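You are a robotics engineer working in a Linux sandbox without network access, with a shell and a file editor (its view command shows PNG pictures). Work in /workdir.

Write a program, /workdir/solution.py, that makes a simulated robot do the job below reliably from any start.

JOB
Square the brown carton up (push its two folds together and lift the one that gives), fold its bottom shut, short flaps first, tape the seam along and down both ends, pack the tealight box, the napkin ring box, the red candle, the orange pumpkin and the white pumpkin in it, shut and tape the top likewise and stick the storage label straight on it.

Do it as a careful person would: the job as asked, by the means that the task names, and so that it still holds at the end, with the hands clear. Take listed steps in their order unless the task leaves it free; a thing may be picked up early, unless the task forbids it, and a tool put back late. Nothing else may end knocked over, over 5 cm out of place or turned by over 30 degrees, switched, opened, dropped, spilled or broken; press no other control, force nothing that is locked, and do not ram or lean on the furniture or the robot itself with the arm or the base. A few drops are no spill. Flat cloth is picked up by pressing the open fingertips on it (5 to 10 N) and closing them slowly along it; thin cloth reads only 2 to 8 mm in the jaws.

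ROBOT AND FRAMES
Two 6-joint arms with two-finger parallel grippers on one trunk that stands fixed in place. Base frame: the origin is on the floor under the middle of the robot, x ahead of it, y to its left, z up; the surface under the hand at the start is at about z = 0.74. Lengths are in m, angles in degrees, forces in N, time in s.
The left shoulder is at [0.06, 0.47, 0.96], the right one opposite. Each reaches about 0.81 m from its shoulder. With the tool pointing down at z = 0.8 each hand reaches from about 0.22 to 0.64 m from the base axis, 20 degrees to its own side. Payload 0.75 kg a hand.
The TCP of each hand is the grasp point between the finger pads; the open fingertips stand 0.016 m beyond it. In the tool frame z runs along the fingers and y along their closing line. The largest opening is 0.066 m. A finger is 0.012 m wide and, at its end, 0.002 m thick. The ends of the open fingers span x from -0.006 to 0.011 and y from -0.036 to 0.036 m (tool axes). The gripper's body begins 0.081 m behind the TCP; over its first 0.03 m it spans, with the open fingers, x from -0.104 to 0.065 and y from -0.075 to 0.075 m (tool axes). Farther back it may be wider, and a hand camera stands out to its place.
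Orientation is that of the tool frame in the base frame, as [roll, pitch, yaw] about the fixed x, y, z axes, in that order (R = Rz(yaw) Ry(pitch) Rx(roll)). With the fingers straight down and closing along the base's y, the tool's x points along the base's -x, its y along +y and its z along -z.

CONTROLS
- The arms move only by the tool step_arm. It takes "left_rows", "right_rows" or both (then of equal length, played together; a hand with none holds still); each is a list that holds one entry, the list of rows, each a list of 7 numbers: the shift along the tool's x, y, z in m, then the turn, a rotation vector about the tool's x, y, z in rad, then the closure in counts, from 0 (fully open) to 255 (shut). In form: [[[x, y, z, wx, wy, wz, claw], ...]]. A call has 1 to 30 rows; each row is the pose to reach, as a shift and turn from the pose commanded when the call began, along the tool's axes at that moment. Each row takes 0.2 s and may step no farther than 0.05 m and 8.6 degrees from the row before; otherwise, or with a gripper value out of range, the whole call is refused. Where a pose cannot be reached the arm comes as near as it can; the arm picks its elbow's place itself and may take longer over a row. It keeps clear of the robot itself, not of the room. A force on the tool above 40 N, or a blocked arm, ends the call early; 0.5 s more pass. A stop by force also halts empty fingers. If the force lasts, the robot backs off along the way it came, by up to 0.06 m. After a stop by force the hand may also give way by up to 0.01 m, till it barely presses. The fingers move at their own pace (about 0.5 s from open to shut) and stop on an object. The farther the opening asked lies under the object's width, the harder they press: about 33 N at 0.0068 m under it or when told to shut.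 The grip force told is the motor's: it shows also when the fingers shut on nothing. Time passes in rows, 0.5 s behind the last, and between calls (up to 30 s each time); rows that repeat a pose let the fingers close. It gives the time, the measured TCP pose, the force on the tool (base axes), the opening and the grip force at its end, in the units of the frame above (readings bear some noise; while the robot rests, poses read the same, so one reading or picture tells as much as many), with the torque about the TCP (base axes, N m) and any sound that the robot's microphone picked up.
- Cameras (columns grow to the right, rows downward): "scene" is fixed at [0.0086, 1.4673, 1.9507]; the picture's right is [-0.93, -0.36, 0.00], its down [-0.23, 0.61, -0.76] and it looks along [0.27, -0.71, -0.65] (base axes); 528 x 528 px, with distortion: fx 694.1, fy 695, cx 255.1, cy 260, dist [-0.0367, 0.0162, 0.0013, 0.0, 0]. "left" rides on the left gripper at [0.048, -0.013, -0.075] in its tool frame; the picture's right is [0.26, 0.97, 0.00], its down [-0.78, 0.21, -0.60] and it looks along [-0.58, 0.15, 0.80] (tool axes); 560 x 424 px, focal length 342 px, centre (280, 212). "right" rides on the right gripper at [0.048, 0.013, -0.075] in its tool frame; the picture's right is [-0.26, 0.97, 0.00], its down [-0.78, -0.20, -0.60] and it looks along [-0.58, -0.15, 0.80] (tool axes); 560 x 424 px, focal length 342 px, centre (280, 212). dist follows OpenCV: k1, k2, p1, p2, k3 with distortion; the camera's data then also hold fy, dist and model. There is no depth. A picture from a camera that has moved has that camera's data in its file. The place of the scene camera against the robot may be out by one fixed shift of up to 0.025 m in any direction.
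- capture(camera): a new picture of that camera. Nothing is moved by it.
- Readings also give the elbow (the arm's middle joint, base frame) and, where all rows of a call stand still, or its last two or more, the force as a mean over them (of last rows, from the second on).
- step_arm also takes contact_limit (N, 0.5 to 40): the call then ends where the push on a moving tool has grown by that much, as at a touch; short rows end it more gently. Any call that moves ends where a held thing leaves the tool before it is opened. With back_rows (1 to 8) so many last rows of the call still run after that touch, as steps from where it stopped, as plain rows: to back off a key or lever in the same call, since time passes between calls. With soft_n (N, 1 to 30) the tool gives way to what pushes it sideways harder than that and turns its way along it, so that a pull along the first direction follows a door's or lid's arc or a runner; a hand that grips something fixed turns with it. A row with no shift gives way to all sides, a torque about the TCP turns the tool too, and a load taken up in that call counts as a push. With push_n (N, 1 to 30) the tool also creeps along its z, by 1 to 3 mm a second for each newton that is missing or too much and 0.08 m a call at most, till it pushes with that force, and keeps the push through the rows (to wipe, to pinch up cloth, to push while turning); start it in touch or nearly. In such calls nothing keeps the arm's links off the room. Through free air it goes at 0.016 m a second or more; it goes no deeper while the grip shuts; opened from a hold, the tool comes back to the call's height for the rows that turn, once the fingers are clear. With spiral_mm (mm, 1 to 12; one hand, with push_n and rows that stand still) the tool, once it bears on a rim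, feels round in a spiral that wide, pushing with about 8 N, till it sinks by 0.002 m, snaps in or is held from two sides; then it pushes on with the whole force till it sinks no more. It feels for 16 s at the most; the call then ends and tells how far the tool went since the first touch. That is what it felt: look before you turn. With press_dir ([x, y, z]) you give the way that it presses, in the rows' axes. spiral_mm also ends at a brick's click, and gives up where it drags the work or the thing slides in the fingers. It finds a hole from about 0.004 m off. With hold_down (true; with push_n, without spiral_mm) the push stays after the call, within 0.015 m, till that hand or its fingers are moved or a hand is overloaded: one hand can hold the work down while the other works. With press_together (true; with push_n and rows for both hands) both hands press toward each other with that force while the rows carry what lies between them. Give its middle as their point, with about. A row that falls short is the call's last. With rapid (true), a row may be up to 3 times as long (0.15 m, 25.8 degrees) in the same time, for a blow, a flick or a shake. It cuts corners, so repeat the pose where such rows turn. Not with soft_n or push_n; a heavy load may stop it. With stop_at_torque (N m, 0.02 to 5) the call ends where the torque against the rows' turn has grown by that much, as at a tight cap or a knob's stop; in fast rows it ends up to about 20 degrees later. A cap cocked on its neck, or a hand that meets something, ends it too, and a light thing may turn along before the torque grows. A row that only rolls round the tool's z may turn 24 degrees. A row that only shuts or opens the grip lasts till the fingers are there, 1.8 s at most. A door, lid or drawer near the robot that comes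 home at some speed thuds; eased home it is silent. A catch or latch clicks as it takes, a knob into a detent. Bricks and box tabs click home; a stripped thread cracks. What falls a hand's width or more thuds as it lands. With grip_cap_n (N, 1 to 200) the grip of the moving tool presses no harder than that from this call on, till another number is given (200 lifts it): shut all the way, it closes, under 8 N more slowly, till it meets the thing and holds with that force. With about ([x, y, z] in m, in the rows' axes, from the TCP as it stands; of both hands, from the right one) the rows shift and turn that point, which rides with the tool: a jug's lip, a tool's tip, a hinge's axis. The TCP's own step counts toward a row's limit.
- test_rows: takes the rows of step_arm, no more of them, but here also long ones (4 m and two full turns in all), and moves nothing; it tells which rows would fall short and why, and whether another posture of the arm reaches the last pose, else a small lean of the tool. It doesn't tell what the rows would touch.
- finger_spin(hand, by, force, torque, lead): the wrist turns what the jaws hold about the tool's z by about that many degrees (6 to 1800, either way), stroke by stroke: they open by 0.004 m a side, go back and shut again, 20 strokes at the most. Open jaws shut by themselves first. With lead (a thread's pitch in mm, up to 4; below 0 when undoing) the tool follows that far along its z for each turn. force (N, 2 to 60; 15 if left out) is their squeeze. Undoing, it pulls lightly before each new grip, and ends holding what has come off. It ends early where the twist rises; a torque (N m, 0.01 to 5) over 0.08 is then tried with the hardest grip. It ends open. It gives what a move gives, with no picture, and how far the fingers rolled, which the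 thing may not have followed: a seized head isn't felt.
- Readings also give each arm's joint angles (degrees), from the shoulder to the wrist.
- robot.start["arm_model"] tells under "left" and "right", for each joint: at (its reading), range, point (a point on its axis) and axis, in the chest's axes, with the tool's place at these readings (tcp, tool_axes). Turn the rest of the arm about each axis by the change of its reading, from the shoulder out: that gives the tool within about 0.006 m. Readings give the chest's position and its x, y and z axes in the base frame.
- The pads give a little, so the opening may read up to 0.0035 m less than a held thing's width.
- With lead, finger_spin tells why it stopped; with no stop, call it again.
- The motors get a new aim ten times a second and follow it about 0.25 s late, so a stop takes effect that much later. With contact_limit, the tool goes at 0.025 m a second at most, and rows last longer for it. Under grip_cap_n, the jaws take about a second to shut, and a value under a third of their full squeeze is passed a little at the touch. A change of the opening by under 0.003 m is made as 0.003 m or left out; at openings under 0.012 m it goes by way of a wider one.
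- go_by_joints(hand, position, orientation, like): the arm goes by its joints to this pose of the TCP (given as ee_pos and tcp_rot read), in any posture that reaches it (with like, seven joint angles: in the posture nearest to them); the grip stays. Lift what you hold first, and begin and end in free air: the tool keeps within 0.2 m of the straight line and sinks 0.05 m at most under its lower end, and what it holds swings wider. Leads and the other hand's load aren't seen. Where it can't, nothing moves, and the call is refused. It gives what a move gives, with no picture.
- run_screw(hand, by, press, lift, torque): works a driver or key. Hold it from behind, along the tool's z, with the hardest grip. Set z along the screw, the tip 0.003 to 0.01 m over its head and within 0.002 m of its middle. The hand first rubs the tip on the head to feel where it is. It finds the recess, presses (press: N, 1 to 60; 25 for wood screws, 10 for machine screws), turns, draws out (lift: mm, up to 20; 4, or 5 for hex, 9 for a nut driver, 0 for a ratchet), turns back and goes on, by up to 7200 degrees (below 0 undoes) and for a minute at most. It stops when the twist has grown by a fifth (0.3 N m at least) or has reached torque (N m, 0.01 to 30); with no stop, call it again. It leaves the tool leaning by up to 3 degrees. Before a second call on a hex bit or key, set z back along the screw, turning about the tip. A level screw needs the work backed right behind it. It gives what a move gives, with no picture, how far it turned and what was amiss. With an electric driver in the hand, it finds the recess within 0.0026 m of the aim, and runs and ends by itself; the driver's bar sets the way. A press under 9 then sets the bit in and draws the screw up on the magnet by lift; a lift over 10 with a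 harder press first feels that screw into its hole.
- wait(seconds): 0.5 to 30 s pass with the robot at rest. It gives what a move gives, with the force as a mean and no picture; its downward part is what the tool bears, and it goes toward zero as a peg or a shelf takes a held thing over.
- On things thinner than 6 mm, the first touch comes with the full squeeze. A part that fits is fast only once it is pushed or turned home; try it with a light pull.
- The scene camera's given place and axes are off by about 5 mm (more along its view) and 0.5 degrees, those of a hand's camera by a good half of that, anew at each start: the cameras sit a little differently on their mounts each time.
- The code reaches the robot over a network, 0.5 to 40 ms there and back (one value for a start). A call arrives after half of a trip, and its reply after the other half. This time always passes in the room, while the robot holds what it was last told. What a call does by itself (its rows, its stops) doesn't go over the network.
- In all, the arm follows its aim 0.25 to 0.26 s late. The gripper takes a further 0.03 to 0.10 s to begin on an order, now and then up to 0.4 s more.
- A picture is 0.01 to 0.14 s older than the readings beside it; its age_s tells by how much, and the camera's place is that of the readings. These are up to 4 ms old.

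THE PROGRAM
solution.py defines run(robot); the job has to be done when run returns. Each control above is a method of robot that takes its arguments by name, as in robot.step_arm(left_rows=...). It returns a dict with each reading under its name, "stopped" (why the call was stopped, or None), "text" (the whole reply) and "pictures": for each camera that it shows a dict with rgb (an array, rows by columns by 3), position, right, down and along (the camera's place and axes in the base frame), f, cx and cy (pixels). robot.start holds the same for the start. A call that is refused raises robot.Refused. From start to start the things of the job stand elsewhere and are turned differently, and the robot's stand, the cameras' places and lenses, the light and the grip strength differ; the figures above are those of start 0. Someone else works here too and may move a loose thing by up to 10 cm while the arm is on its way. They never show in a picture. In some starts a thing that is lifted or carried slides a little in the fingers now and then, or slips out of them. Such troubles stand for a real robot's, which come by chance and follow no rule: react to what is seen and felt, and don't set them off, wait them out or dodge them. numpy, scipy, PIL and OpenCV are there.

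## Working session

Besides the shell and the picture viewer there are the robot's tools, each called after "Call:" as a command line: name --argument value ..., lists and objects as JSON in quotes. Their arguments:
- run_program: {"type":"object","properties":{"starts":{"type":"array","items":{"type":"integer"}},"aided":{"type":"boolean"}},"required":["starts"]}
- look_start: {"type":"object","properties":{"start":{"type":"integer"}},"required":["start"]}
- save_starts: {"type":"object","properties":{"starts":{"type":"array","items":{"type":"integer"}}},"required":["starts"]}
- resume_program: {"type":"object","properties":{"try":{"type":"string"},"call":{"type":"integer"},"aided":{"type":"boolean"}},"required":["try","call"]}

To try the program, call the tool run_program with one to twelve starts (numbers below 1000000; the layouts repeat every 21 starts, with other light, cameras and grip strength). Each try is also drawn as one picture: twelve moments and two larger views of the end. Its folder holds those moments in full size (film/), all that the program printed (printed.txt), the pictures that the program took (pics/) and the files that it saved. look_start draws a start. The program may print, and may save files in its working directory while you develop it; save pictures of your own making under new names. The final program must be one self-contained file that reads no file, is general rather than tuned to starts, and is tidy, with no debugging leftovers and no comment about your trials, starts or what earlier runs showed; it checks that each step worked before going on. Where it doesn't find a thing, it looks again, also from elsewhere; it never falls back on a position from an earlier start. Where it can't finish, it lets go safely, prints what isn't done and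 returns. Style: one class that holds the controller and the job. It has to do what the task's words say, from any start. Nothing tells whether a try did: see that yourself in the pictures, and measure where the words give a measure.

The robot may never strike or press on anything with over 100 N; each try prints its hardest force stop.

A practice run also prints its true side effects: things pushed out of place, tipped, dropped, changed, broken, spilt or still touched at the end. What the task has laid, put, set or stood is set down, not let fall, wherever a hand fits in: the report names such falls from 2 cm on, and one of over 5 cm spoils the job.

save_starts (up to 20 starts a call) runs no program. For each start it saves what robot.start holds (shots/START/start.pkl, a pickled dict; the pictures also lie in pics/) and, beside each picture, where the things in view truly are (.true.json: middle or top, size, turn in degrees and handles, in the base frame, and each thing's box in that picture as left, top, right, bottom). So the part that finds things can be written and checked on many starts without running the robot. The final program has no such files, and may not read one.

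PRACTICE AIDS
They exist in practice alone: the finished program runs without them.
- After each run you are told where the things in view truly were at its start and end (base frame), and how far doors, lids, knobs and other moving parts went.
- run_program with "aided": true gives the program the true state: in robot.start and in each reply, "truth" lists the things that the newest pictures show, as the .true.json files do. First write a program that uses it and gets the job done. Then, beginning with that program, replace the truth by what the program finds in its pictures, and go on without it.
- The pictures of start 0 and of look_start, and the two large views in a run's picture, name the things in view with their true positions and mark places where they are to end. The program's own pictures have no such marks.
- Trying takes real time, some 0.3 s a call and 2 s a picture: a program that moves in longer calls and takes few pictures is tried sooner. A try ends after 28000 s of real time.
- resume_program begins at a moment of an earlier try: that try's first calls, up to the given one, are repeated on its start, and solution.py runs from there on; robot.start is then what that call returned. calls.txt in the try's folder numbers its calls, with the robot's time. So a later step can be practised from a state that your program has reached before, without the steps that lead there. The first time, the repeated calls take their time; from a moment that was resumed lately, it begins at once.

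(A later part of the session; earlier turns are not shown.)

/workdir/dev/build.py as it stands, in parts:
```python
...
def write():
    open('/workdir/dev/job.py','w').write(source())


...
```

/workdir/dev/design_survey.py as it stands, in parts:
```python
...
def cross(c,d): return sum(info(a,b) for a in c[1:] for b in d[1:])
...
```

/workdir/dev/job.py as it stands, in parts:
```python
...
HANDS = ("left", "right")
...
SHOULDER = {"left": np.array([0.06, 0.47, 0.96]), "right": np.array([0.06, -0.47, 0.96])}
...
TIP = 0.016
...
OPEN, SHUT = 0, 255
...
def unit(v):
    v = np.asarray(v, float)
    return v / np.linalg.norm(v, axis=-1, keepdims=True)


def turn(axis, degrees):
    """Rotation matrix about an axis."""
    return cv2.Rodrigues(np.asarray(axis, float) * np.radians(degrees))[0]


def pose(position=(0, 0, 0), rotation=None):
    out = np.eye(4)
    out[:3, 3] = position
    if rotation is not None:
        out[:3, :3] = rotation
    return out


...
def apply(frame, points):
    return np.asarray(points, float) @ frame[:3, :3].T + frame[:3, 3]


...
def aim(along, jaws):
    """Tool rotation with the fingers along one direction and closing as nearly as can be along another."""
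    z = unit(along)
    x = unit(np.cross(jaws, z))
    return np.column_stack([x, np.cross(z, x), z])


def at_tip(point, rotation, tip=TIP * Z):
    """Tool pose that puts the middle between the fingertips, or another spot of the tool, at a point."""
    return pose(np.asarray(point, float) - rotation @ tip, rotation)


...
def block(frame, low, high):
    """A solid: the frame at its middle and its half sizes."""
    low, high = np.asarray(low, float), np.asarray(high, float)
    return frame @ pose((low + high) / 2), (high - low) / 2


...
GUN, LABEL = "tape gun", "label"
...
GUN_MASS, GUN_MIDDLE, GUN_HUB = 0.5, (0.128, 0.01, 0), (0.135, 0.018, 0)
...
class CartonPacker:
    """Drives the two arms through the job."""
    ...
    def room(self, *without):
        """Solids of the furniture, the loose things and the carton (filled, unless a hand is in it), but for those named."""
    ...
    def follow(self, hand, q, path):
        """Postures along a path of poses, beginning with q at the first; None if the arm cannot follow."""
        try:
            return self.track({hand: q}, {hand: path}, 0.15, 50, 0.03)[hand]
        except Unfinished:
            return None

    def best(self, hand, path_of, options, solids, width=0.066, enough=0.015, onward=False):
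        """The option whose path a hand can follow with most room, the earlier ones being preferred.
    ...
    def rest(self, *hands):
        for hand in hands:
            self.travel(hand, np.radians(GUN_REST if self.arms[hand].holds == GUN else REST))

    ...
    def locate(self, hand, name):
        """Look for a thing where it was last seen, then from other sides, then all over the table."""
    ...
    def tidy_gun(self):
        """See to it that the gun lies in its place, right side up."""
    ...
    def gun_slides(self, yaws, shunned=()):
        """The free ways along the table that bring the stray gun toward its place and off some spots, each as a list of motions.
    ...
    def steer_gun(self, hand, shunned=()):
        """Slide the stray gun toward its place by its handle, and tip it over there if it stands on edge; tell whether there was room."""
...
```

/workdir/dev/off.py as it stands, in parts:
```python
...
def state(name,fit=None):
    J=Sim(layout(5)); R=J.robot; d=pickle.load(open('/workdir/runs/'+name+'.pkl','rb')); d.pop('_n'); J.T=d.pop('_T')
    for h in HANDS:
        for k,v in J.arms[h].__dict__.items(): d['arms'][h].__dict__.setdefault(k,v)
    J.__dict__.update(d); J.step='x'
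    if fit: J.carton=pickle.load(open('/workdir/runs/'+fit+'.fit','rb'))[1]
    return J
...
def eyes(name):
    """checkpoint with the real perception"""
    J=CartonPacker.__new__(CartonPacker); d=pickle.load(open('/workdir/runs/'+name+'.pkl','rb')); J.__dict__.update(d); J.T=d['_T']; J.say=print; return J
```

```bash
cd /workdir; cat src/15_plan.py src/90_job.py
```

```text
    # ---------------------------------------------------------------- planning moves

    def room(self, *without):
        """Solids of the furniture, the loose things and the carton (filled, unless a hand is in it), but for those named."""
        solids = [] if "table" in without else [block(np.eye(4), [0, -1, 0], [1.2, 1, TABLE])]
        solids += [block(np.eye(4), [-0.3, -0.6, 0], [0.17 + self.berth, 0.6, 0.835 + self.berth]), *self.fixtures]
        for name, frame in self.things.items():
            if name not in without:
                solids += thing_solids(name, frame)
        if "carton" in without or not self.carton:
            return solids
        if not (self.lies() or self.inside(self.goal("left")) or self.inside(self.goal("right"))):
            solids.append((self.carton.frame, np.array([*HALF, CREASE[1]]) - 0.005))
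        return solids + carton_solids(self.carton) + self.contents()

    def contents(self):
        """Solids of the items in the carton."""
        return [solid for name, frame in self.packed.items() for solid in thing_solids(name, self.carton.frame @ frame)]

    def margin(self, hand, q, solids, width=0.066):
        """How far an arm, its hand and what it holds keep from solids in a posture."""
        arm = self.arms[hand]
        joints, tool = arm_chain(hand, q + arm.offsets)[0], self.tool_at(hand, q)
        points = [apply(tool, HAND_POINTS), apply(tool, finger_points(width))]
        if arm.holds:
            points.append(surface(thing_solids(arm.holds, tool @ arm.grip)))
        upper_arm = pose((joints[1] + joints[2]) / 2, aim(joints[2] - joints[1], X + Y)), np.array([0.05, 0.15])
        return min(clearance(np.vstack(points), [*solids, upper_arm]), clearance(np.linspace(joints[2], joints[3], 12), solids, 0.095) - 0.045)

    def route(self, hand, target):
        """Postures by way of which an arm gets to a target posture clear of everything, and without holding the gun flat.

        Ways are grown at random from both ends till two of them can be joined.
        """
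        armed = self.arms[hand].holds == GUN
        ends = np.array([self.arms[hand].goal, target])
        behind = block(pose([0.69, 0.1, TABLE], turn(Y, 38)), [0, -0.45, 0.12], [0.2, 0.45, 0.45])
        groups = [self.room(), self.arm_solids(OTHER[hand]), [behind]]
        margins = np.array([[self.margin(hand, q, solids) for q in ends] for solids in groups])
        steepest = max(0.4, *[abs(self.tool_at(hand, q)[2, 2]) for q in ends]) + 0.03 if armed else 1

        def is_clear(q):
            gain = 0.04 * 0.99 ** tried * np.linalg.norm((ends - q) * SWEEP, axis=1)
            return abs(self.tool_at(hand, q)[2, 2]) <= steepest and all(
                self.margin(hand, q, solids) > min(0.03, *(near + gain)) - 0.004 for solids, near in zip(groups, margins))

        def is_open(start, end):
            return all(map(is_clear, self.dice.permutation(stages([start, end], 0.4))))

        def step_from(q):
            if self.dice.uniform() < 0.3:
                up, back = self.dice.uniform(0, 0.16), self.dice.uniform(0, 0.07) * self.dice.integers(2)
                return nearest_posture(hand, pose(up * Z) @ arm_chain(hand, q)[2] @ pose(-back * Z), q)[0]
            high = ends[self.dice.integers(2, size=6), range(6)]
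            high[:3] = high[0] * self.dice.uniform(0.3, 1), *np.radians([-25, 115 if armed else 80])
            if armed:
                high[3:5] = np.copysign((1.5, 0.38), high[3:5])
            return q + min(1, self.dice.uniform(0, min(1.5, 0.2 + tried / 20))) * (self.dice.normal(high, min(0.4, tried / 300)) - q)

        ways = [[ends[0]]], [[ends[1]]]
        for tried in range(1200):
            own, others = ways[tried % 2], ways[1 - tried % 2]
            way = own[int(len(own) * self.dice.uniform() ** 2)]
            if tried:
                way = [*way, step_from(way[-1])]
                if not (in_range(way[-1], 0.01) and way[-1][2] > 0.25 and is_open(*way[-2:])):
                    continue
                own.append(way)
            for other in sorted(others, key=lambda other: np.linalg.norm((other[-1] - way[-1]) * SWEEP))[:3]:
                if is_open(way[-1], other[-1]):
                    route = other + way[::-1] if tried % 2 else way + other[::-1]
                    if tried > 100: self.say("route", hand, tried, len(route), margins.ravel())
                    return self.straighten(hand, route, is_open)[1:]
        raise Unfinished(f"the {hand} arm finds no free way")

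    def straighten(self, hand, route, is_open):
        """Cut a route's corners; what the hand holds is to go a short way, low and over the table."""
        arm = self.arms[hand]

        def effort(way):
            places = np.array([apply(self.tool_at(hand, q), arm.point / 2) for q in (way[0], *stages(way, 1))])
            risks = 1 + 4 * (places[1:, 2] - TABLE) + 40 * np.maximum(self.table_edge + 0.12 - places[1:, 0], 0)
            return np.linalg.norm(np.diff(places, axis=0), axis=1) @ risks + 0.03 * np.abs(np.diff(way, axis=0)).sum()

        for _ in range(6 if arm.holds else 1):
            for k in range(len(route) - 2, 0, -1):
                if is_open(route[k - 1], route[k + 1]):
                    del route[k]
                    continue
                for _ in range(25 if arm.holds else 0):
                    toward = route[k - 1] + self.dice.uniform(size=6) * (route[k + 1] - route[k - 1]) - route[k]
                    way = [route[k - 1], self.dice.normal(route[k] + self.dice.uniform(size=6) ** 3 * toward, 0.08), route[k + 1]]
                    if in_range(way[1], 0.01) and effort(way) < effort(route[k - 1:k + 2]) and is_open(*way[:2]) and is_open(*way[1:]):
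                        route[k] = way[1]
        return route

    def travel(self, hand, q):
        """Bring an arm to a posture, setting out anew if its wrist sticks on the way."""
        for last in (False, False, True):
            try:
                self.swing(**{hand: self.route(hand, q)})
                break
            except Unfinished as trouble:
                if last or "out of reach" not in str(trouble):
                    raise
        if not self.arms[hand].pinned:
            self.jump(hand, q)

    def follow(self, hand, q, path):
        """Postures along a path of poses, beginning with q at the first; None if the arm cannot follow."""
        try:
            return self.track({hand: q}, {hand: path}, 0.15, 50, 0.03)[hand]
        except Unfinished:
            return None

    def best(self, hand, path_of, options, solids, width=0.066, enough=0.015, onward=False):
        """The option whose path a hand can follow with most room, the earlier ones being preferred.

        Gives the option, the posture to begin in and the room; None if there is no path to follow.
        With onward, the hand is to go straight to the path from where it is.
        """
        best, top = None, -np.inf
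        for rank, option in enumerate(options):
            liking = -0.005 * rank / len(options)
            if top > enough + liking - 1e-4:
                break
            path = path_of(*option)
            if not all(self.postures(hand, tool) for tool in path):
                continue
            for q in (self.follow(hand, self.arms[hand].goal, path[:1]) or [])[-1:] if onward else self.postures(hand, path[0]):
                chain = self.follow(hand, q, path)
                if chain:
                    room = min(self.margin(hand, step, solids, width) for step in chain)
                    straight = max(0, 0.3 - min(abs(step[4]) for step in chain))
                    merit = min(room, enough) + liking - straight / 40 - 1e-6 * np.abs(q - self.arms[hand].goal).sum()
                    if merit > top:
                        best, top = SimpleNamespace(option=option, path=path, posture=q, room=room), merit
        return best

    def can(self, *choices):
        """Whether there is room for the best of some choices."""
        found = self.best(*choices)
        return found is not None and found.room > -0.004

    def plan(self, hand, path_of, options=((),), solids=(), width=0.066, onward=False):
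        """Like best, where the job cannot go on without a path."""
        found = self.best(hand, path_of, options, solids, width, onward=onward)
        if found is None or found.room < -0.012:
            raise Unfinished(f"the {hand} hand has no {'room' if found else 'reach'} for its {path_of.__name__}")
        self.say("plan", hand, path_of.__name__, [o for o in found.option if np.ndim(o) < 2], round(found.room * 1e3), *(np.degrees([self.arms[hand].goal, found.posture]).round().astype(int) if getattr(self, "verbose", 0) else ()))
        return found

    def begin(self, hand, path_of, options=((),), solids=(), width=0.066):
        """Plan a path and bring the hand to its beginning."""
        found = self.plan(hand, path_of, options, solids, width)
        self.travel(hand, found.posture)
        return found

    def rest(self, *hands):
        for hand in hands:
            self.travel(hand, np.radians(GUN_REST if self.arms[hand].holds == GUN else REST))

    def facing(self, hand, target, bearing, slope, distance):
        """A free posture in which a hand's camera faces a target, from about a bearing beside the way to its shoulder; or None."""
        arm = self.arms[hand]
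        home = unit((SHOULDER[hand] - target) * [1, 1, 0])
        solids = self.room() + self.arm_solids(OTHER[hand])
        choices = []
        for aside, lower, farther, roll in itertools.product((0, -20, 20, -40, 40), (0, -12, 12, 24), (0, 0.06, 0.12), range(0, 360, 45)):
            way = turn(Z, bearing + aside) @ turn(np.cross(home, Z), slope - lower) @ home
            tool = pose(target + (distance + farther) * way, aim(-way, home) @ turn(Z, roll)) @ inverse(arm.mount)
            choices += [(np.abs(q - arm.goal).sum() + abs(aside) / 8 + abs(lower) / 6 + 30 * farther + 20 * (lower > 12 or farther > 0.1), q)
                        for q in self.postures(hand, tool, 0.1)]
        return next((q for _, q in sorted(choices, key=lambda choice: choice[0]) if self.margin(hand, q, solids) > 0.035), None)

    def aim_camera(self, hand, target, *where):
        posture = self.facing(hand, target, *where)
        if posture is None:
            raise Unfinished(f"the {hand} camera cannot be brought to face {np.round(target, 2)}")
        self.travel(hand, posture)

    def view_of(self, hand, target, *where):
        """A picture of a target, past fingers that are open unless they hold something."""
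        self.aim_camera(hand, target, *where)
        if self.arms[hand].claw != OPEN and not self.arms[hand].holds:
            self.claw(**{hand: OPEN})
        self.pause(0.5)
        return self.look(hand)

    # ---------------------------------------------------------------- the job

    def take_stock(self, views=None):
        """Calibrate the arms and find everything on the table."""
        views = views or self.survey()
        self.balance_colours(views)
        self.table_edge = self.find_table_edge(views)
        carton, quality = self.fit_carton(views, lying_carton(self.spot_flat_carton(views), 2), 0.004, 1, 0, 0)
        self.report_carton(carton, quality, [])
        self.carton, self.things = carton, {}
        for name in [name for name in (GUN, LABEL, *ITEMS) if not self.recognise(name, views)]:
            self.locate("left" if name in ITEMS else "right", name)
        self.fixtures.append(block(self.things[LABEL], [-0.034, -0.061, -0.075], [0.086, 0.061, 0]))

    def seal(self):
        """Tape the seam, put the gun back and check the tape; once that is on, a gun beyond reach does not hold the job up."""
        if self.troubles:
            self.see_seam()
        if self.gun_out and not self.arms["right"].holds and not (self.taped and self.troubles > 3):
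            self.tidy_gun()
        if not self.taped:
            self.tape_seam()
        if self.arms["right"].holds:
            self.return_gun()
        self.check_tape()

    def back_off(self, hand):
        """Draw a hand away from whatever it is close to."""
        arm = self.arms[hand]
        solids = self.room() + self.arm_solids(OTHER[hand])
        for _ in range(3):
            if self.margin(hand, arm.goal, solids, arm.width) > 0.02:
                return
            ways = [-self.goal(hand)[:3, 2], *[unit(way) for way in itertools.product((0, -1, 1), (0, -1, 1), (1, 0)) if any(way)]]
            chains = [self.follow(hand, arm.goal, [self.shifted(hand, far * way) for far in np.linspace(0.008, 0.048, 6)]) for way in ways]
            self.play({hand: max(filter(None, chains), default=[arm.goal],
                                 key=lambda chain: sum(self.margin(hand, q, solids, arm.width) for q in chain))})

    def recover(self):
        """After a trouble: stop pushing, note what has left the hands, and bring them to rest."""
        self.relax()
        self.pause(3)
        for hand, arm in self.arms.items():
            if arm.holds and arm.width < HELD_WIDTH.get(arm.holds, ITEM_WIDTH)[0]:
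                self.release(hand)
            elif not arm.holds and arm.claw == SHUT:
                self.claw(3, 200, **{hand: closure(np.clip(arm.width + 0.02, 0.03, 0.066))})
        for hand in HANDS:
            self.back_off(hand)
        self.rest("left")
        self.draw_in_gun()
        self.rest("right")

    def attempt(self, step, *details):
        """Do a step, beginning it anew after a trouble; tell whether it got done."""
        self.berth = 0.0
        for self.troubles in range(TRIES):
            try:
                if self.troubles:
                    self.recover()
                step(*details)
                return True
            except (Unfinished, self.robot.Refused) as trouble:
                self.complain(trouble)
        return False

    def complain(self, trouble):
        print(f"Trouble: {trouble}.")

    def let_go(self):
        """Set down what the hands still hold, and bring them to rest."""
        self.recover()
        if self.arms["right"].holds == GUN:
            self.return_gun()
        for hand, arm in self.arms.items():
            if arm.holds:
                self.set_down(hand)
        self.rest(*HANDS)

    def work(self):
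        def shut(end):
            return [(f"fold the {end}'s short flaps", self.fold_short_flaps), (f"fold the {end}'s long flaps", self.fold_long_flaps),
                    (f"tape the {end}", self.seal)]

        steps = [("find the things", self.take_stock), ("clear the way", self.clear_way), ("square the carton up", self.square_up),
                 ("stand it bottom up", self.stand_up), *shut("bottom"), ("lay it down", self.lay_down), ("set it upright", self.set_upright),
                 *[(f"pack the {name}", self.pack, name) for name in ITEMS], *shut("top"), ("lay the label on", self.lay_label),
                 ("press the label on", self.smooth_label), ("bring the hands clear", self.rest, *HANDS)]
        while steps and self.attempt(*steps[0][1:]):
            steps.pop(0)
        if steps:
            self.attempt(self.let_go)
        undone = [step[0] for step in steps] + ["put the tape gun back"] * self.gun_out
        print(f"Not done: {'; '.join(undone)}." if undone else "The carton is packed, taped and labelled.")


def run(robot):
    CartonPacker(robot).work()
```

```bash
cd /workdir; grep -n -E "MARK|TROUBLE|gun back|plan (right|left) (drag|pinch)" runs/114_start74/log.txt | cut -c1-170 | sed -n 8,90p
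```

```text
117:[224 355s] MARK trouble1
121:[240 390s] gun back 0.0108 2.6843 [0. 0. 1.]
162:[355 596s] TROUBLE 2 seal a move fell short: stopped in row 22 (right hand): the held thing left the tool; the commanded pose is now the measured one @ seal:2580 retu
163:[357 597s] MARK trouble2
184:[381 653s] gun back 0.4321 39.2237 [0. 0. 1.]
185:[382 670s] plan right drag ['right', 50, 0] 48
187:[395 690s] gun back 0.3868 38.9775 [0. 0. 1.]
188:[396 695s] plan right drag ['right', 50, 0] 40
190:[409 714s] gun back 0.3746 42.1006 [0. 0. 1.]
191:[410 719s] plan right drag ['right', 50, 0] 18
193:[423 737s] gun back 0.3652 43.998 [0. 0. 1.]
194:[424 742s] plan right drag ['right', 50, 0] 17
196:[437 761s] gun back 0.3876 41.8719 [0. 0. 1.]
197:[438 766s] plan right drag ['right', 50, 0] 27
199:[451 784s] gun back 0.3651 45.9383 [0. 0. 1.]
200:[452 790s] plan right drag ['right', 50, 0] 16
202:[465 808s] gun back 0.387 43.3641 [0. 0. 1.]
203:[466 813s] plan right drag ['right', 50, 0] 31
205:[479 832s] gun back 0.3653 48.2083 [0. 0. 1.]
206:[480 837s] plan right drag ['right', 50, 0] 26
209:[496 860s] gun back 0.3662 48.342 [0. 0. 1.]
210:[497 866s] plan right drag ['right', 50, 0] 26
211:[506 880s] TROUBLE 3 seal the tape gun is not back in its place @ seal:2576 tidy_gun:1898
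212:[508 882s] MARK trouble3
217:[532 928s] gun back 0.3674 47.3115 [0. 0. 1.]
218:[533 935s] plan right drag ['right', 50, 0] 17
220:[546 955s] gun back 0.3913 44.8695 [0. 0. 1.]
221:[547 959s] plan right drag ['right', 50, 0] 38
223:[560 977s] gun back 0.3637 45.748 [0. 0. 1.]
224:[561 982s] plan right drag ['right', 50, 0] 21
226:[574 1001s] gun back 0.3789 46.0892 [0. 0. 1.]
227:[575 1006s] plan right drag ['right', 50, 0] 17
229:[588 1024s] gun back 0.3898 43.9434 [0. 0. 1.]
230:[589 1029s] plan right drag ['right', 50, 0] 20
232:[602 1047s] gun back 0.3811 41.3987 [0. 0. 1.]
233:[603 1052s] plan right drag ['right', 50, 0] 16
236:[619 1074s] gun back 0.3782 45.0838 [0. 0. 1.]
237:[620 1080s] plan right drag ['right', 50, 0] 17
239:[633 1100s] gun back 0.3893 44.6798 [0. 0. 1.]
240:[634 1104s] plan right drag ['right', 50, 0] 23
243:[650 1128s] gun back 0.3936 44.0957 [0. 0. 1.]
244:[651 1132s] plan right drag ['right', 50, 0] 22
245:[660 1147s] TROUBLE 4 seal the tape gun is not back in its place @ seal:2576 tidy_gun:1898
246:[662 1148s] MARK trouble4
255:[693 1200s] MARK seal
271:[721 1248s] MARK lay_down
276:[727 1259s] plan left pinch [0.06, 33, -1] 50
285:[750 1292s] MARK set_upright
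294:[762 1309s] TROUBLE 5 pack_tealight the left hand has no reach for its shift @ pack:2408 shift_item:2364 take_item:2319 come_to:1282 <lambda>:2319 begin:871 plan:102 
295:[764 1311s] MARK trouble5
304:[781 1347s] TROUBLE 6 pack_tealight the left hand has no reach for its shift @ pack:2408 shift_item:2364 take_item:2319 come_to:1282 <lambda>:2319 begin:871 plan:102 
305:[783 1348s] MARK trouble6
333:[860 1467s] MARK pack_tealight
349:[891 1513s] MARK pack_napkin
365:[919 1559s] MARK pack_red
382:[946 1604s] MARK pack_orange
398:[973 1649s] MARK pack_white
416:[1005 1700s] MARK fold_short_flaps2
441:[1053 1778s] MARK fold_long_flaps2
445:[1059 1785s] gun back 0.384 46.5413 [0. 0. 1.]
446:[1060 1792s] plan right drag ['right', 50, 0] 19
448:[1073 1812s] gun back 0.3526 48.3356 [0. 0. 1.]
449:[1074 1818s] plan right drag ['right', 50, 0] 16
451:[1087 1836s] gun back 0.3771 45.7933 [0. 0. 1.]
452:[1088 1841s] plan right drag ['right', 50, 0] 26
454:[1101 1859s] gun back 0.3639 45.1187 [0. 0. 1.]
455:[1102 1864s] plan right drag ['right', 50, 0] 17
457:[1115 1883s] gun back 0.3876 42.4668 [0. 0. 1.]
458:[1116 1888s] plan right drag ['right', 50, 0] 33
460:[1129 1906s] gun back 0.3642 44.6713 [0. 0. 1.]
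461:[1130 1910s] plan right drag ['right', 50, 0] 17
463:[1143 1928s] gun back 0.3897 42.4894 [0. 0. 1.]
464:[1144 1933s] plan right drag ['right', 50, 0] 35
466:[1157 1951s] gun back 0.3813 41.9699 [0. 0. 1.]
467:[1158 1956s] plan right drag ['right', 50, 0] 18
469:[1171 1974s] gun back 0.3775 43.672 [0. 0. 1.]
470:[1172 1979s] plan right drag ['right', 50, 0] 19
471:[1181 1995s] TROUBLE 7 seal2 the tape gun is not back in its place @ seal:2576 tidy_gun:1898
472:[1183 1996s] MARK trouble7
485:[1201 2040s] gun back 0.3759 43.8154 [0. 0. 1.]
486:[1202 2048s] plan right drag ['right', 50, 0] 16
488:[1215 2067s] gun back 0.4003 41.4405 [0. 0. 1.]
489:[1216 2071s] plan right drag ['right', 50, 0] 40
```

```bash
cd /workdir; cat dev/x_t.py; cat dev/go.py; sed -n 1,60p dev/off.py
```

```text
from off import *
import time
rng=np.random.default_rng(int(sys.argv[1]))
P=np.vstack([p for _,p in SHAPES[GUN]]+[PLATE])
for s in sys.argv[2:]:
  for st in ('fold_long_flaps','fold_long_flaps2'):
    if not os.path.exists(f'/workdir/runs/101_start{s}/{st}.pkl'): continue
    for k in range(3):
        J=state(f'101_start{s}/{st}'); J.gun_place=J.things[GUN]; J.gun_out=True; t=time.time(); J.rest(*HANDS)
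        while True:
            lie=rng.choice([0,1,1,2,3,4]); c=np.array([rng.uniform(.33,.6),rng.uniform(-.65,.05),TABLE]); f=pose(c,turn(Z,rng.uniform(0,360)))@pose([-.128,0,0])@GUN_LIES[lie]
            if clearance(surface(thing_solids(GUN,f)),J.room(GUN,'table'))>0 and c[0]>J.table_edge+.03 and np.linalg.norm((c-J.carton.frame[:3,3])[:2])>.12: break
        J.things[GUN]=f; log=[]
        J.recognise=lambda *a: True; J.look=lambda h: None; J.locate=lambda h,n: CartonPacker.locate(J,h,n)
        J.come_to=lambda h,n,a: a(); J.fake_width=.022
        J.say=lambda *a: log.append('%.2f/%d'%a[1:3] if a[0]=='gun back' else f'{a[2]}{len(a[3])}:{a[4]}' if a[0]=='plan' else '')
        try: J.tidy_gun(); r='ok'
        except Unfinished as e: r=str(e)
        print(s,st[-1],lie,c[:2].round(2),'yaw %d'%np.degrees(np.arctan2(f[1,0],f[0,0])),*[l for l in log if l][:17],r,round(time.time()-t),flush=True)
"""go.py STATE step step ...  -> writes solution.py"""
import sys,build; build.write(); u=build.undefined(); any(u) and print("UNDEFINED",u[0],"unused",u[1])
st=sys.argv[1]; steps=sys.argv[2:]
open('/workdir/solution.py','w').write(f'''import sys; sys.path.insert(0,'/workdir/dev')
from h import *
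def run(robot):
    J=Dev(robot{'' if st=='-' else ','+repr(st)})
    for s in {steps!r}:
        exec(s if '.' in s else 'J.'+s+('' if '(' in s else '()'))
        if '.' not in s: J.mark(s.split('(')[0]+('2' if os.path.exists(s.split('(')[0]+'.pkl') else ''))
''')
"""offline copy of a checkpoint, on the kinematic fake robot"""
import sys; sys.path.insert(0,'/workdir/dev')
from sim import *
def state(name,fit=None):
    J=Sim(layout(5)); R=J.robot; d=pickle.load(open('/workdir/runs/'+name+'.pkl','rb')); d.pop('_n'); J.T=d.pop('_T')
    for h in HANDS:
        for k,v in J.arms[h].__dict__.items(): d['arms'][h].__dict__.setdefault(k,v)
    J.__dict__.update(d); J.step='x'
    if fit: J.carton=pickle.load(open('/workdir/runs/'+fit+'.fit','rb'))[1]
    return J
def view(run,n): return pickle.load(open(glob.glob(f'/workdir/runs/{run}/v/{n:04d}_*.pkl')[0],'rb'))
def eyes(name):
    """checkpoint with the real perception"""
    J=CartonPacker.__new__(CartonPacker); d=pickle.load(open('/workdir/runs/'+name+'.pkl','rb')); J.__dict__.update(d); J.T=d['_T']; J.say=print; return J
```

```bash
cd /workdir/dev; cat > x_v.py <<'E'
from off import *
import time
for st in sys.argv[1:]:
    J=state(st); t=time.time(); J.rest(*HANDS)
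    log=[]
    J.recognise=lambda *a: True; J.look=lambda h: None; J.locate=lambda h,n: CartonPacker.locate(J,h,n)
    J.come_to=lambda h,n,a: a(); J.fake_width=.022
    def say(*a):
        if a[0]=='gun back': print('gun %.2f/%d'%a[1:3],'handle',J.things[GUN][:2,3].round(3),'hub',apply(J.things[GUN],GUN_HUB)[:2].round(3),round(time.time()-t))
        elif a[0]=='plan': print('   ',a[1:5])
    J.say=say
    print('label',J.things[LABEL][:3,3].round(3),'home',J.gun_place[:2,3].round(3),apply(J.gun_place,GUN_HUB).round(3),'carton',J.carton.frame[:2,3].round(3))
    try: J.tidy_gun(); r='ok'
    except Unfinished as e: r=str(e)
    print(r,round(time.time()-t),flush=True)
E
python3 -c "import build; build.write()"; python3 x_v.py 114_start74/trouble3 114_start74/trouble4; ls ../runs/114_start74/v | grep trouble
```

```text
label [ 0.661 -0.34   0.815] home [ 0.33  -0.424] [ 0.453 -0.367  0.771] carton [ 0.382 -0.054]
gun 0.33/48 handle [ 0.67  -0.692] hub [ 0.71  -0.562] 0
    ('right', 'pinch', [(-22, -1, 0)], 15)
gun 0.01/31 handle [ 0.318 -0.351] hub [ 0.453 -0.367] 3
    ('right', 'pinch', [(0, -1, 0)], 23)
gun 0.00/1 handle [ 0.328 -0.42 ] hub [ 0.453 -0.367] 5
ok 5
label [ 0.661 -0.34   0.815] home [ 0.33  -0.424] [ 0.453 -0.367  0.771] carton [ 0.382 -0.055]
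gun 0.37/44 handle [ 0.67  -0.737] hub [ 0.719 -0.61 ] 0
    ('right', 'pinch', [(-22, -1, 0)], 14)
gun 0.00/15 handle [ 0.319 -0.388] hub [ 0.453 -0.367] 7
    ('right', 'pinch', [(0, -1, 0)], 23)
gun 0.00/0 handle [ 0.329 -0.422] hub [ 0.453 -0.367] 9
ok 9
0223_scene_trouble.jpg
0356_scene_trouble.jpg
0507_scene_trouble.jpg
0661_scene_trouble.jpg
0763_scene_trouble.jpg
0782_scene_trouble.jpg
1182_scene_trouble.jpg
1330_scene_trouble.jpg
1469_scene_trouble.jpg
1611_scene_trouble.jpg
1750_scene_trouble.jpg
1895_scene_trouble.jpg
2037_scene_trouble.jpg
2055_scene_trouble.jpg
```

```bash
cd /workdir; sed -n 162,222p runs/114_start74/log.txt | cut -c1-200
```

```text
[355 596s] TROUBLE 2 seal a move fell short: stopped in row 22 (right hand): the held thing left the tool; the commanded pose is now the measured one @ seal:2580 return_gun:1869 begin:872 travel:817 s
[357 597s] MARK trouble2
[375 623s] carton q0.44 err [3. 2. 1.] y-0.1 skew -0.7 [90. 90. 90. 90.]
[375 623s]  btf=0.8 lw=88.8 C(309 -107 881 y-53 t90)
[378 639s] see tape gun m1.14 q0.67 [-4. -1.  2.] y-1
[378 639s] see tape gun m0.73 q0.25 [24.  8. -8.] y21
[378 639s] see tape gun m0.78 q0.20 [ 40.   3. -13.] y39
[378 639s] see tape gun m0.75 q0.32 [ 4.  1. -2.] y24
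[378 639s] see tape gun m0.77 q0.21 [-62. 182. 145.] y-6
[378 639s] see tape gun m1.07 q0.40 [-60.  40.  61.] y-21
[378 639s] see tape gun m0.78 q0.23 [  8. 116.  61.] y14
[378 639s] see tape gun m0.77 q0.14 [-6. 96. 54.] y-13
[378 639s] see tape gun m0.68 q0.13 [-11. 105.  58.] y3
[381 653s] see tape gun m1.35 q0.66 [-0. -5. -0.] y0
[381 653s] see tape gun m1.11 q0.22 [16. 11. -9.] y17
[381 653s] see tape gun m1.12 q0.22 [  4.  -9. -13.] y3
[381 653s] see tape gun m1.17 q0.24 [ 1. -6. -3.] y15
[381 653s] see tape gun m1.00 q0.11 [-31.  50. 146.] y-0
[381 653s] see tape gun m1.28 q0.30 [-18.  15.  58.] y-5
[381 653s] see tape gun m1.20 q0.18 [-15.   0.  62.] y20
[381 653s] see tape gun m0.90 q0.15 [-35. -18.  54.] y16
[381 653s] see tape gun m0.94 q0.15 [-37. -22.  58.] y13
[381 653s] gun back 0.4321 39.2237 [0. 0. 1.]
[382 670s] plan right drag ['right', 50, 0] 48
[395 690s] see tape gun m1.68 q0.78 [-3. -4.  4.] y0
[395 690s] gun back 0.3868 38.9775 [0. 0. 1.]
[396 695s] plan right drag ['right', 50, 0] 40
[409 714s] see tape gun m1.71 q0.75 [-2. -4.  4.] y-1
[409 714s] gun back 0.3746 42.1006 [0. 0. 1.]
[410 719s] plan right drag ['right', 50, 0] 18
[423 737s] see tape gun m1.70 q0.75 [-2. -5.  4.] y0
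[423 737s] gun back 0.3652 43.998 [0. 0. 1.]
[424 742s] plan right drag ['right', 50, 0] 17
[437 761s] see tape gun m1.71 q0.77 [-2. -5.  4.] y0
[437 761s] gun back 0.3876 41.8719 [0. 0. 1.]
[438 766s] plan right drag ['right', 50, 0] 27
[451 784s] see tape gun m1.68 q0.75 [-2. -5.  4.] y0
[451 784s] gun back 0.3651 45.9383 [0. 0. 1.]
[452 790s] plan right drag ['right', 50, 0] 16
[465 808s] see tape gun m1.70 q0.78 [-2. -4.  5.] y-0
[465 808s] gun back 0.387 43.3641 [0. 0. 1.]
[466 813s] plan right drag ['right', 50, 0] 31
[479 832s] see tape gun m1.69 q0.77 [-1. -5.  3.] y-1
[479 832s] gun back 0.3653 48.2083 [0. 0. 1.]
[480 837s] plan right drag ['right', 50, 0] 26
[493 856s] see tape gun m1.60 q0.73 [-2. -5.  2.] y-1
[496 860s] see tape gun m1.52 q0.70 [-1. -6.  2.] y-0
[496 860s] gun back 0.3662 48.342 [0. 0. 1.]
[497 866s] plan right drag ['right', 50, 0] 26
[506 880s] TROUBLE 3 seal the tape gun is not back in its place @ seal:2576 tidy_gun:1898
[508 882s] MARK trouble3
[525 905s] carton q0.46 err [3. 1. 1.] y-0.3 skew -0.5 [90. 90. 90. 90.]
[525 905s]  btf=0.8 lw=88.8 C(309 -107 881 y-53 t90)
[529 924s] see tape gun m1.61 q0.74 [-1. -6.  3.] y-0
[532 928s] see tape gun m1.53 q0.70 [ 0. -6.  1.] y-0
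[532 928s] gun back 0.3674 47.3115 [0. 0. 1.]
[533 935s] plan right drag ['right', 50, 0] 17
[546 955s] see tape gun m1.69 q0.79 [-2. -5.  3.] y0
[546 955s] gun back 0.3913 44.8695 [0. 0. 1.]
[547 959s] plan right drag ['right', 50, 0] 38
[560 977s] see tape gun m1.71 q0.80 [-3. -6.  4.] y0
```

```bash
cd /workdir/dev; cat > _e.py <<'E'
from off import *
import time
for st in ('trouble3','trouble4','trouble7','trouble8'):
  for dz in (0,.002,.004,-.004):
    J=eyes('114_start74/'+st)
    J.things[GUN]=pose(dz*Z)@J.things[GUN]
    for arm in J.arms.values(): arm.claw, arm.point = OPEN, TIP * Z
    def stop(*a): raise KeyError
    J.rest=stop
    t=time.time()
    try: r=J.steer_gun('right')
    except KeyError: r='found'
    print(st,dz,J.things[GUN][:3,3].round(4),J.things[GUN][2,:3].round(3),r,round(time.time()-t,1),J.berth)
E
python3 _e.py; grep -n "def resting" -A14 ../src/35_things.py;  grep -n "def recognise" -A40 ../src/35_things.py
```

```text
trouble3 0 [ 0.6704 -0.6922  0.7707] [ 0. -0.  1.] found 1.7 0.0
trouble3 0.002 [ 0.6704 -0.6922  0.7727] [ 0. -0.  1.] found 1.3 0.0
trouble3 0.004 [ 0.6704 -0.6922  0.7747] [ 0. -0.  1.] found 1.3 0.0
trouble3 -0.004 [ 0.6704 -0.6922  0.7667] [ 0. -0.  1.] found 4.6 0.0
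trouble4 0 [ 0.6699 -0.7373  0.7696] [ 0. -0.  1.] found 4.1 0.0
trouble4 0.002 [ 0.6699 -0.7373  0.7716] [ 0. -0.  1.] found 1.2 0.0
trouble4 0.004 [ 0.6699 -0.7373  0.7736] [ 0. -0.  1.] found 1.2 0.0
trouble4 -0.004 [ 0.6699 -0.7373  0.7656] [ 0. -0.  1.] found 4.5 0.0
trouble7 0 [ 0.6161 -0.7267  0.7695] [ 0. -0.  1.] found 4.9 0.0
trouble7 0.002 [ 0.6161 -0.7267  0.7715] [ 0. -0.  1.] found 1.2 0.0
trouble7 0.004 [ 0.6161 -0.7267  0.7735] [ 0. -0.  1.] found 1.2 0.0
trouble7 -0.004 [ 0.6161 -0.7267  0.7655] [ 0. -0.  1.] found 5.2 0.0
trouble8 0 [ 0.7272 -0.6779  0.769 ] [ 0. -0.  1.] False 1.3 0.0
trouble8 0.002 [ 0.7272 -0.6779  0.771 ] [ 0. -0.  1.] False 1.2 0.0
trouble8 0.004 [ 0.7272 -0.6779  0.773 ] [ 0. -0.  1.] False 1.3 0.0
trouble8 -0.004 [ 0.7272 -0.6779  0.765 ] [ 0. -0.  1.] False 1.2 0.0
4:    def resting(self, name, frame):
5-        """Where a thing comes to rest under a frame: on the table, or on the carton's floor."""
6-        frame = pose([*frame[:2, 3], TABLE + REST_HEIGHT[name]], aim(Z, np.copysign(1, frame[2, 2]) * frame[:3, 1]))
7-        return pose(FLOOR * self.inside(frame) * Z) @ frame
8-
9-    def recognise(self, name, views, near=None, within=0.13):
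10-        """Note where a thing lies, if the views show it clearly."""
11-        fits, stray = [], name == GUN and self.gun_out
12-        for lie in GUN_LIES if stray else [pose(REST_HEIGHT[name] * Z)]:
13-            frame, match = self.spot(name, views, lie, near, within)
14-            frame = pose(FLOOR * self.inside(frame) * Z) @ frame
15-            if lie[2, 2] < 1:
16-                frame = self.fit_thing(name, views, frame, (0.011, 0.011, 0.001, 0.06, 0.06, 0.12), lie)[0]
17-            frame, quality = self.fit_thing(name, views, frame, lie=lie)
18-            self.report_thing(name, frame, match, quality)
9:    def recognise(self, name, views, near=None, within=0.13):
10-        """Note where a thing lies, if the views show it clearly."""
11-        fits, stray = [], name == GUN and self.gun_out
12-        for lie in GUN_LIES if stray else [pose(REST_HEIGHT[name] * Z)]:
13-            frame, match = self.spot(name, views, lie, near, within)
14-            frame = pose(FLOOR * self.inside(frame) * Z) @ frame
15-            if lie[2, 2] < 1:
16-                frame = self.fit_thing(name, views, frame, (0.011, 0.011, 0.001, 0.06, 0.06, 0.12), lie)[0]
17-            frame, quality = self.fit_thing(name, views, frame, lie=lie)
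18-            self.report_thing(name, frame, match, quality)
19-            doubtful = self.inside(frame) or (stray and self.troubles < 3)
20-            if match > LEAST_MATCH.get(name, 0.4) and quality > (0.35 if doubtful else 0.25):
21-                fits.append((match ** 2 * quality, frame))
22-            if match > 1.45 and quality > 0.6:
23-                break
24-        if fits:
25-            self.things[name] = max(fits, key=lambda fit: fit[0])[1]
26-        return bool(fits)
27-
28-    def locate(self, hand, name):
29-        """Look for a thing where it was last seen, then from other sides, then all over the table."""
30-        views, (within, far) = [], (0.4, 0.42) if name == GUN and self.gun_out else (0.13, 0.3)
31-        for where in ((0, 62, far), (35, 55, max(far, 0.38)), (-35, 55, max(far, 0.38))) if name in self.things else ():
32-            last = self.things[name]
33-            target = apply(last, 0.085 * X * (name == GUN))
34-            if self.facing(hand, target, *where) is None:
35-                views.append(self.view_of(OTHER[hand], target, *where))
36-                self.rest(OTHER[hand])
37-            else:
38-                views.append(self.view_of(hand, target, *where))
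39-            if self.recognise(name, views, last, within) and (len(views) > 1 or gap(self.things[name], last)[0] < 0.04):
40-                return
41-        for side in (hand, OTHER[hand]):
42-            self.rest(OTHER[side])
43-            views += [self.view_of(side, np.array([x, -SIDE[side] * y, TABLE]), 0, 62, 0.4) for x, y in SEARCH_SPOTS]
44-            self.rest(side)
45-            if self.recognise(name, views):
46-                return
47-        raise Unfinished(f"the {name} is not to be seen")
48-
49-    def come_to(self, hand, name, approach):
```

```bash
cd /workdir/dev; cat > _e.py <<'E'
from off import *
import time
for st,dx in (('trouble3',.035),('trouble8',0)):
    J=eyes('114_start74/'+st); self=J
    J.things[GUN]=pose(dx*X)@J.things[GUN]
    gun, solids, ways = self.things[GUN], self.room(GUN, "table"), self.gun_slides([0], [])[:30]
    hub, flat = apply(gun, GUN_HUB), abs(gun[2, 2]) > 0.7
    hub[2] = hub[2] + 0.024
    print(gun[:2,3],hub)
    def drag(hand, motion, lean, jaws):
        across = unit(np.cross(SHOULDER[hand] - hub, Z))
        start = at_tip(hub, turn(across, -lean) @ aim(-Z, turn(Z, jaws) @ across))
        return [pose(0.05 * Z) @ start, start, motion @ start, pose(0.05 * Z) @ motion @ start]
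    stances = [*itertools.product((10, 30, 50), (0, 180)), *itertools.product([0], (45, -45, 90, -90, 135, -135))]
    solids.append(block(gun, [-0.047, -0.01, -0.014], [0.04, 0.01, 0.014]))
    for k,way in enumerate(ways[:16]):
        f=self.best('right',drag,[('right',way[-1],*s) for s in stances],solids)
        ch=f and self.follow('right',f.posture,f.path)
        print(k,way[-1][:2,3].round(3),f and (f.option[2:],round(f.room,3),'minq5 %.2f'%min(abs(q[4]) for q in ch)))
E
python3 _e.py
```

```text
[ 0.7054 -0.6922] [ 0.7448 -0.5618  0.7947]
0 [-0.18  0.  ] ((30, 0), 0.05, 'minq5 0.28')
1 [-0.094  0.034] ((30, 0), 0.05, 'minq5 0.47')
2 [-0.1  0. ] ((30, 0), 0.05, 'minq5 0.46')
3 [-0.169 -0.062] ((30, 0), np.float64(0.044), 'minq5 0.36')
4 [-0.094 -0.034] ((30, 0), np.float64(0.042), 'minq5 0.50')
5 [-0.031  0.026] ((30, 0), 0.05, 'minq5 0.67')
6 [-0.038  0.014] ((30, 0), 0.05, 'minq5 0.65')
7 [-0.02   0.035] ((30, 0), 0.05, 'minq5 0.71')
8 [-0.04  0.  ] ((30, 0), 0.05, 'minq5 0.65')
9 [-0.007  0.039] ((30, 0), 0.05, 'minq5 0.77')
10 [-0.038 -0.014] ((30, 0), np.float64(0.042), 'minq5 0.67')
11 [0.007 0.039] ((30, 0), 0.05, 'minq5 0.83')
12 [-0.077 -0.064] ((30, 0), np.float64(0.026), 'minq5 0.58')
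13 [-0.031 -0.026] ((30, 0), np.float64(0.03), 'minq5 0.70')
14 [-0.138 -0.116] ((30, 0), np.float64(0.025), 'minq5 0.49')
15 [0.02  0.035] ((50, 0), np.float64(0.048), 'minq5 0.15')
[ 0.7272 -0.6779] [ 0.7828 -0.5536  0.793 ]
0 [-0.18  0.  ] ((50, 0), np.float64(0.044), 'minq5 0.02')
1 [-0.077  0.064] ((50, 0), np.float64(0.023), 'minq5 0.01')
2 [-0.094  0.034] ((50, 0), np.float64(0.04), 'minq5 0.01')
3 [-0.169 -0.062] ((50, 0), np.float64(0.035), 'minq5 0.01')
4 [-0.1  0. ] ((50, 0), np.float64(0.044), 'minq5 0.01')
5 [-0.094 -0.034] ((50, 0), np.float64(0.035), 'minq5 0.01')
6 [-0.031  0.026] ((50, 0), np.float64(0.044), 'minq5 0.16')
7 [-0.038  0.014] ((50, 0), np.float64(0.044), 'minq5 0.14')
8 [-0.02   0.035] ((50, 0), np.float64(0.041), 'minq5 0.19')
9 [-0.04  0.  ] ((50, 0), np.float64(0.044), 'minq5 0.13')
10 [-0.007  0.039] ((50, 0), np.float64(0.038), 'minq5 0.25')
11 [0.017 0.098] ((50, 0), np.float64(-0.003), 'minq5 0.29')
12 [-0.038 -0.014] ((50, 0), np.float64(0.037), 'minq5 0.15')
13 [-0.077 -0.064] ((50, 0), np.float64(0.019), 'minq5 0.06')
14 [-0.138 -0.116] ((50, 0), np.float64(0.017), 'minq5 0.03')
15 [0.007 0.039] ((50, 0), np.float64(0.038), 'minq5 0.29')
```

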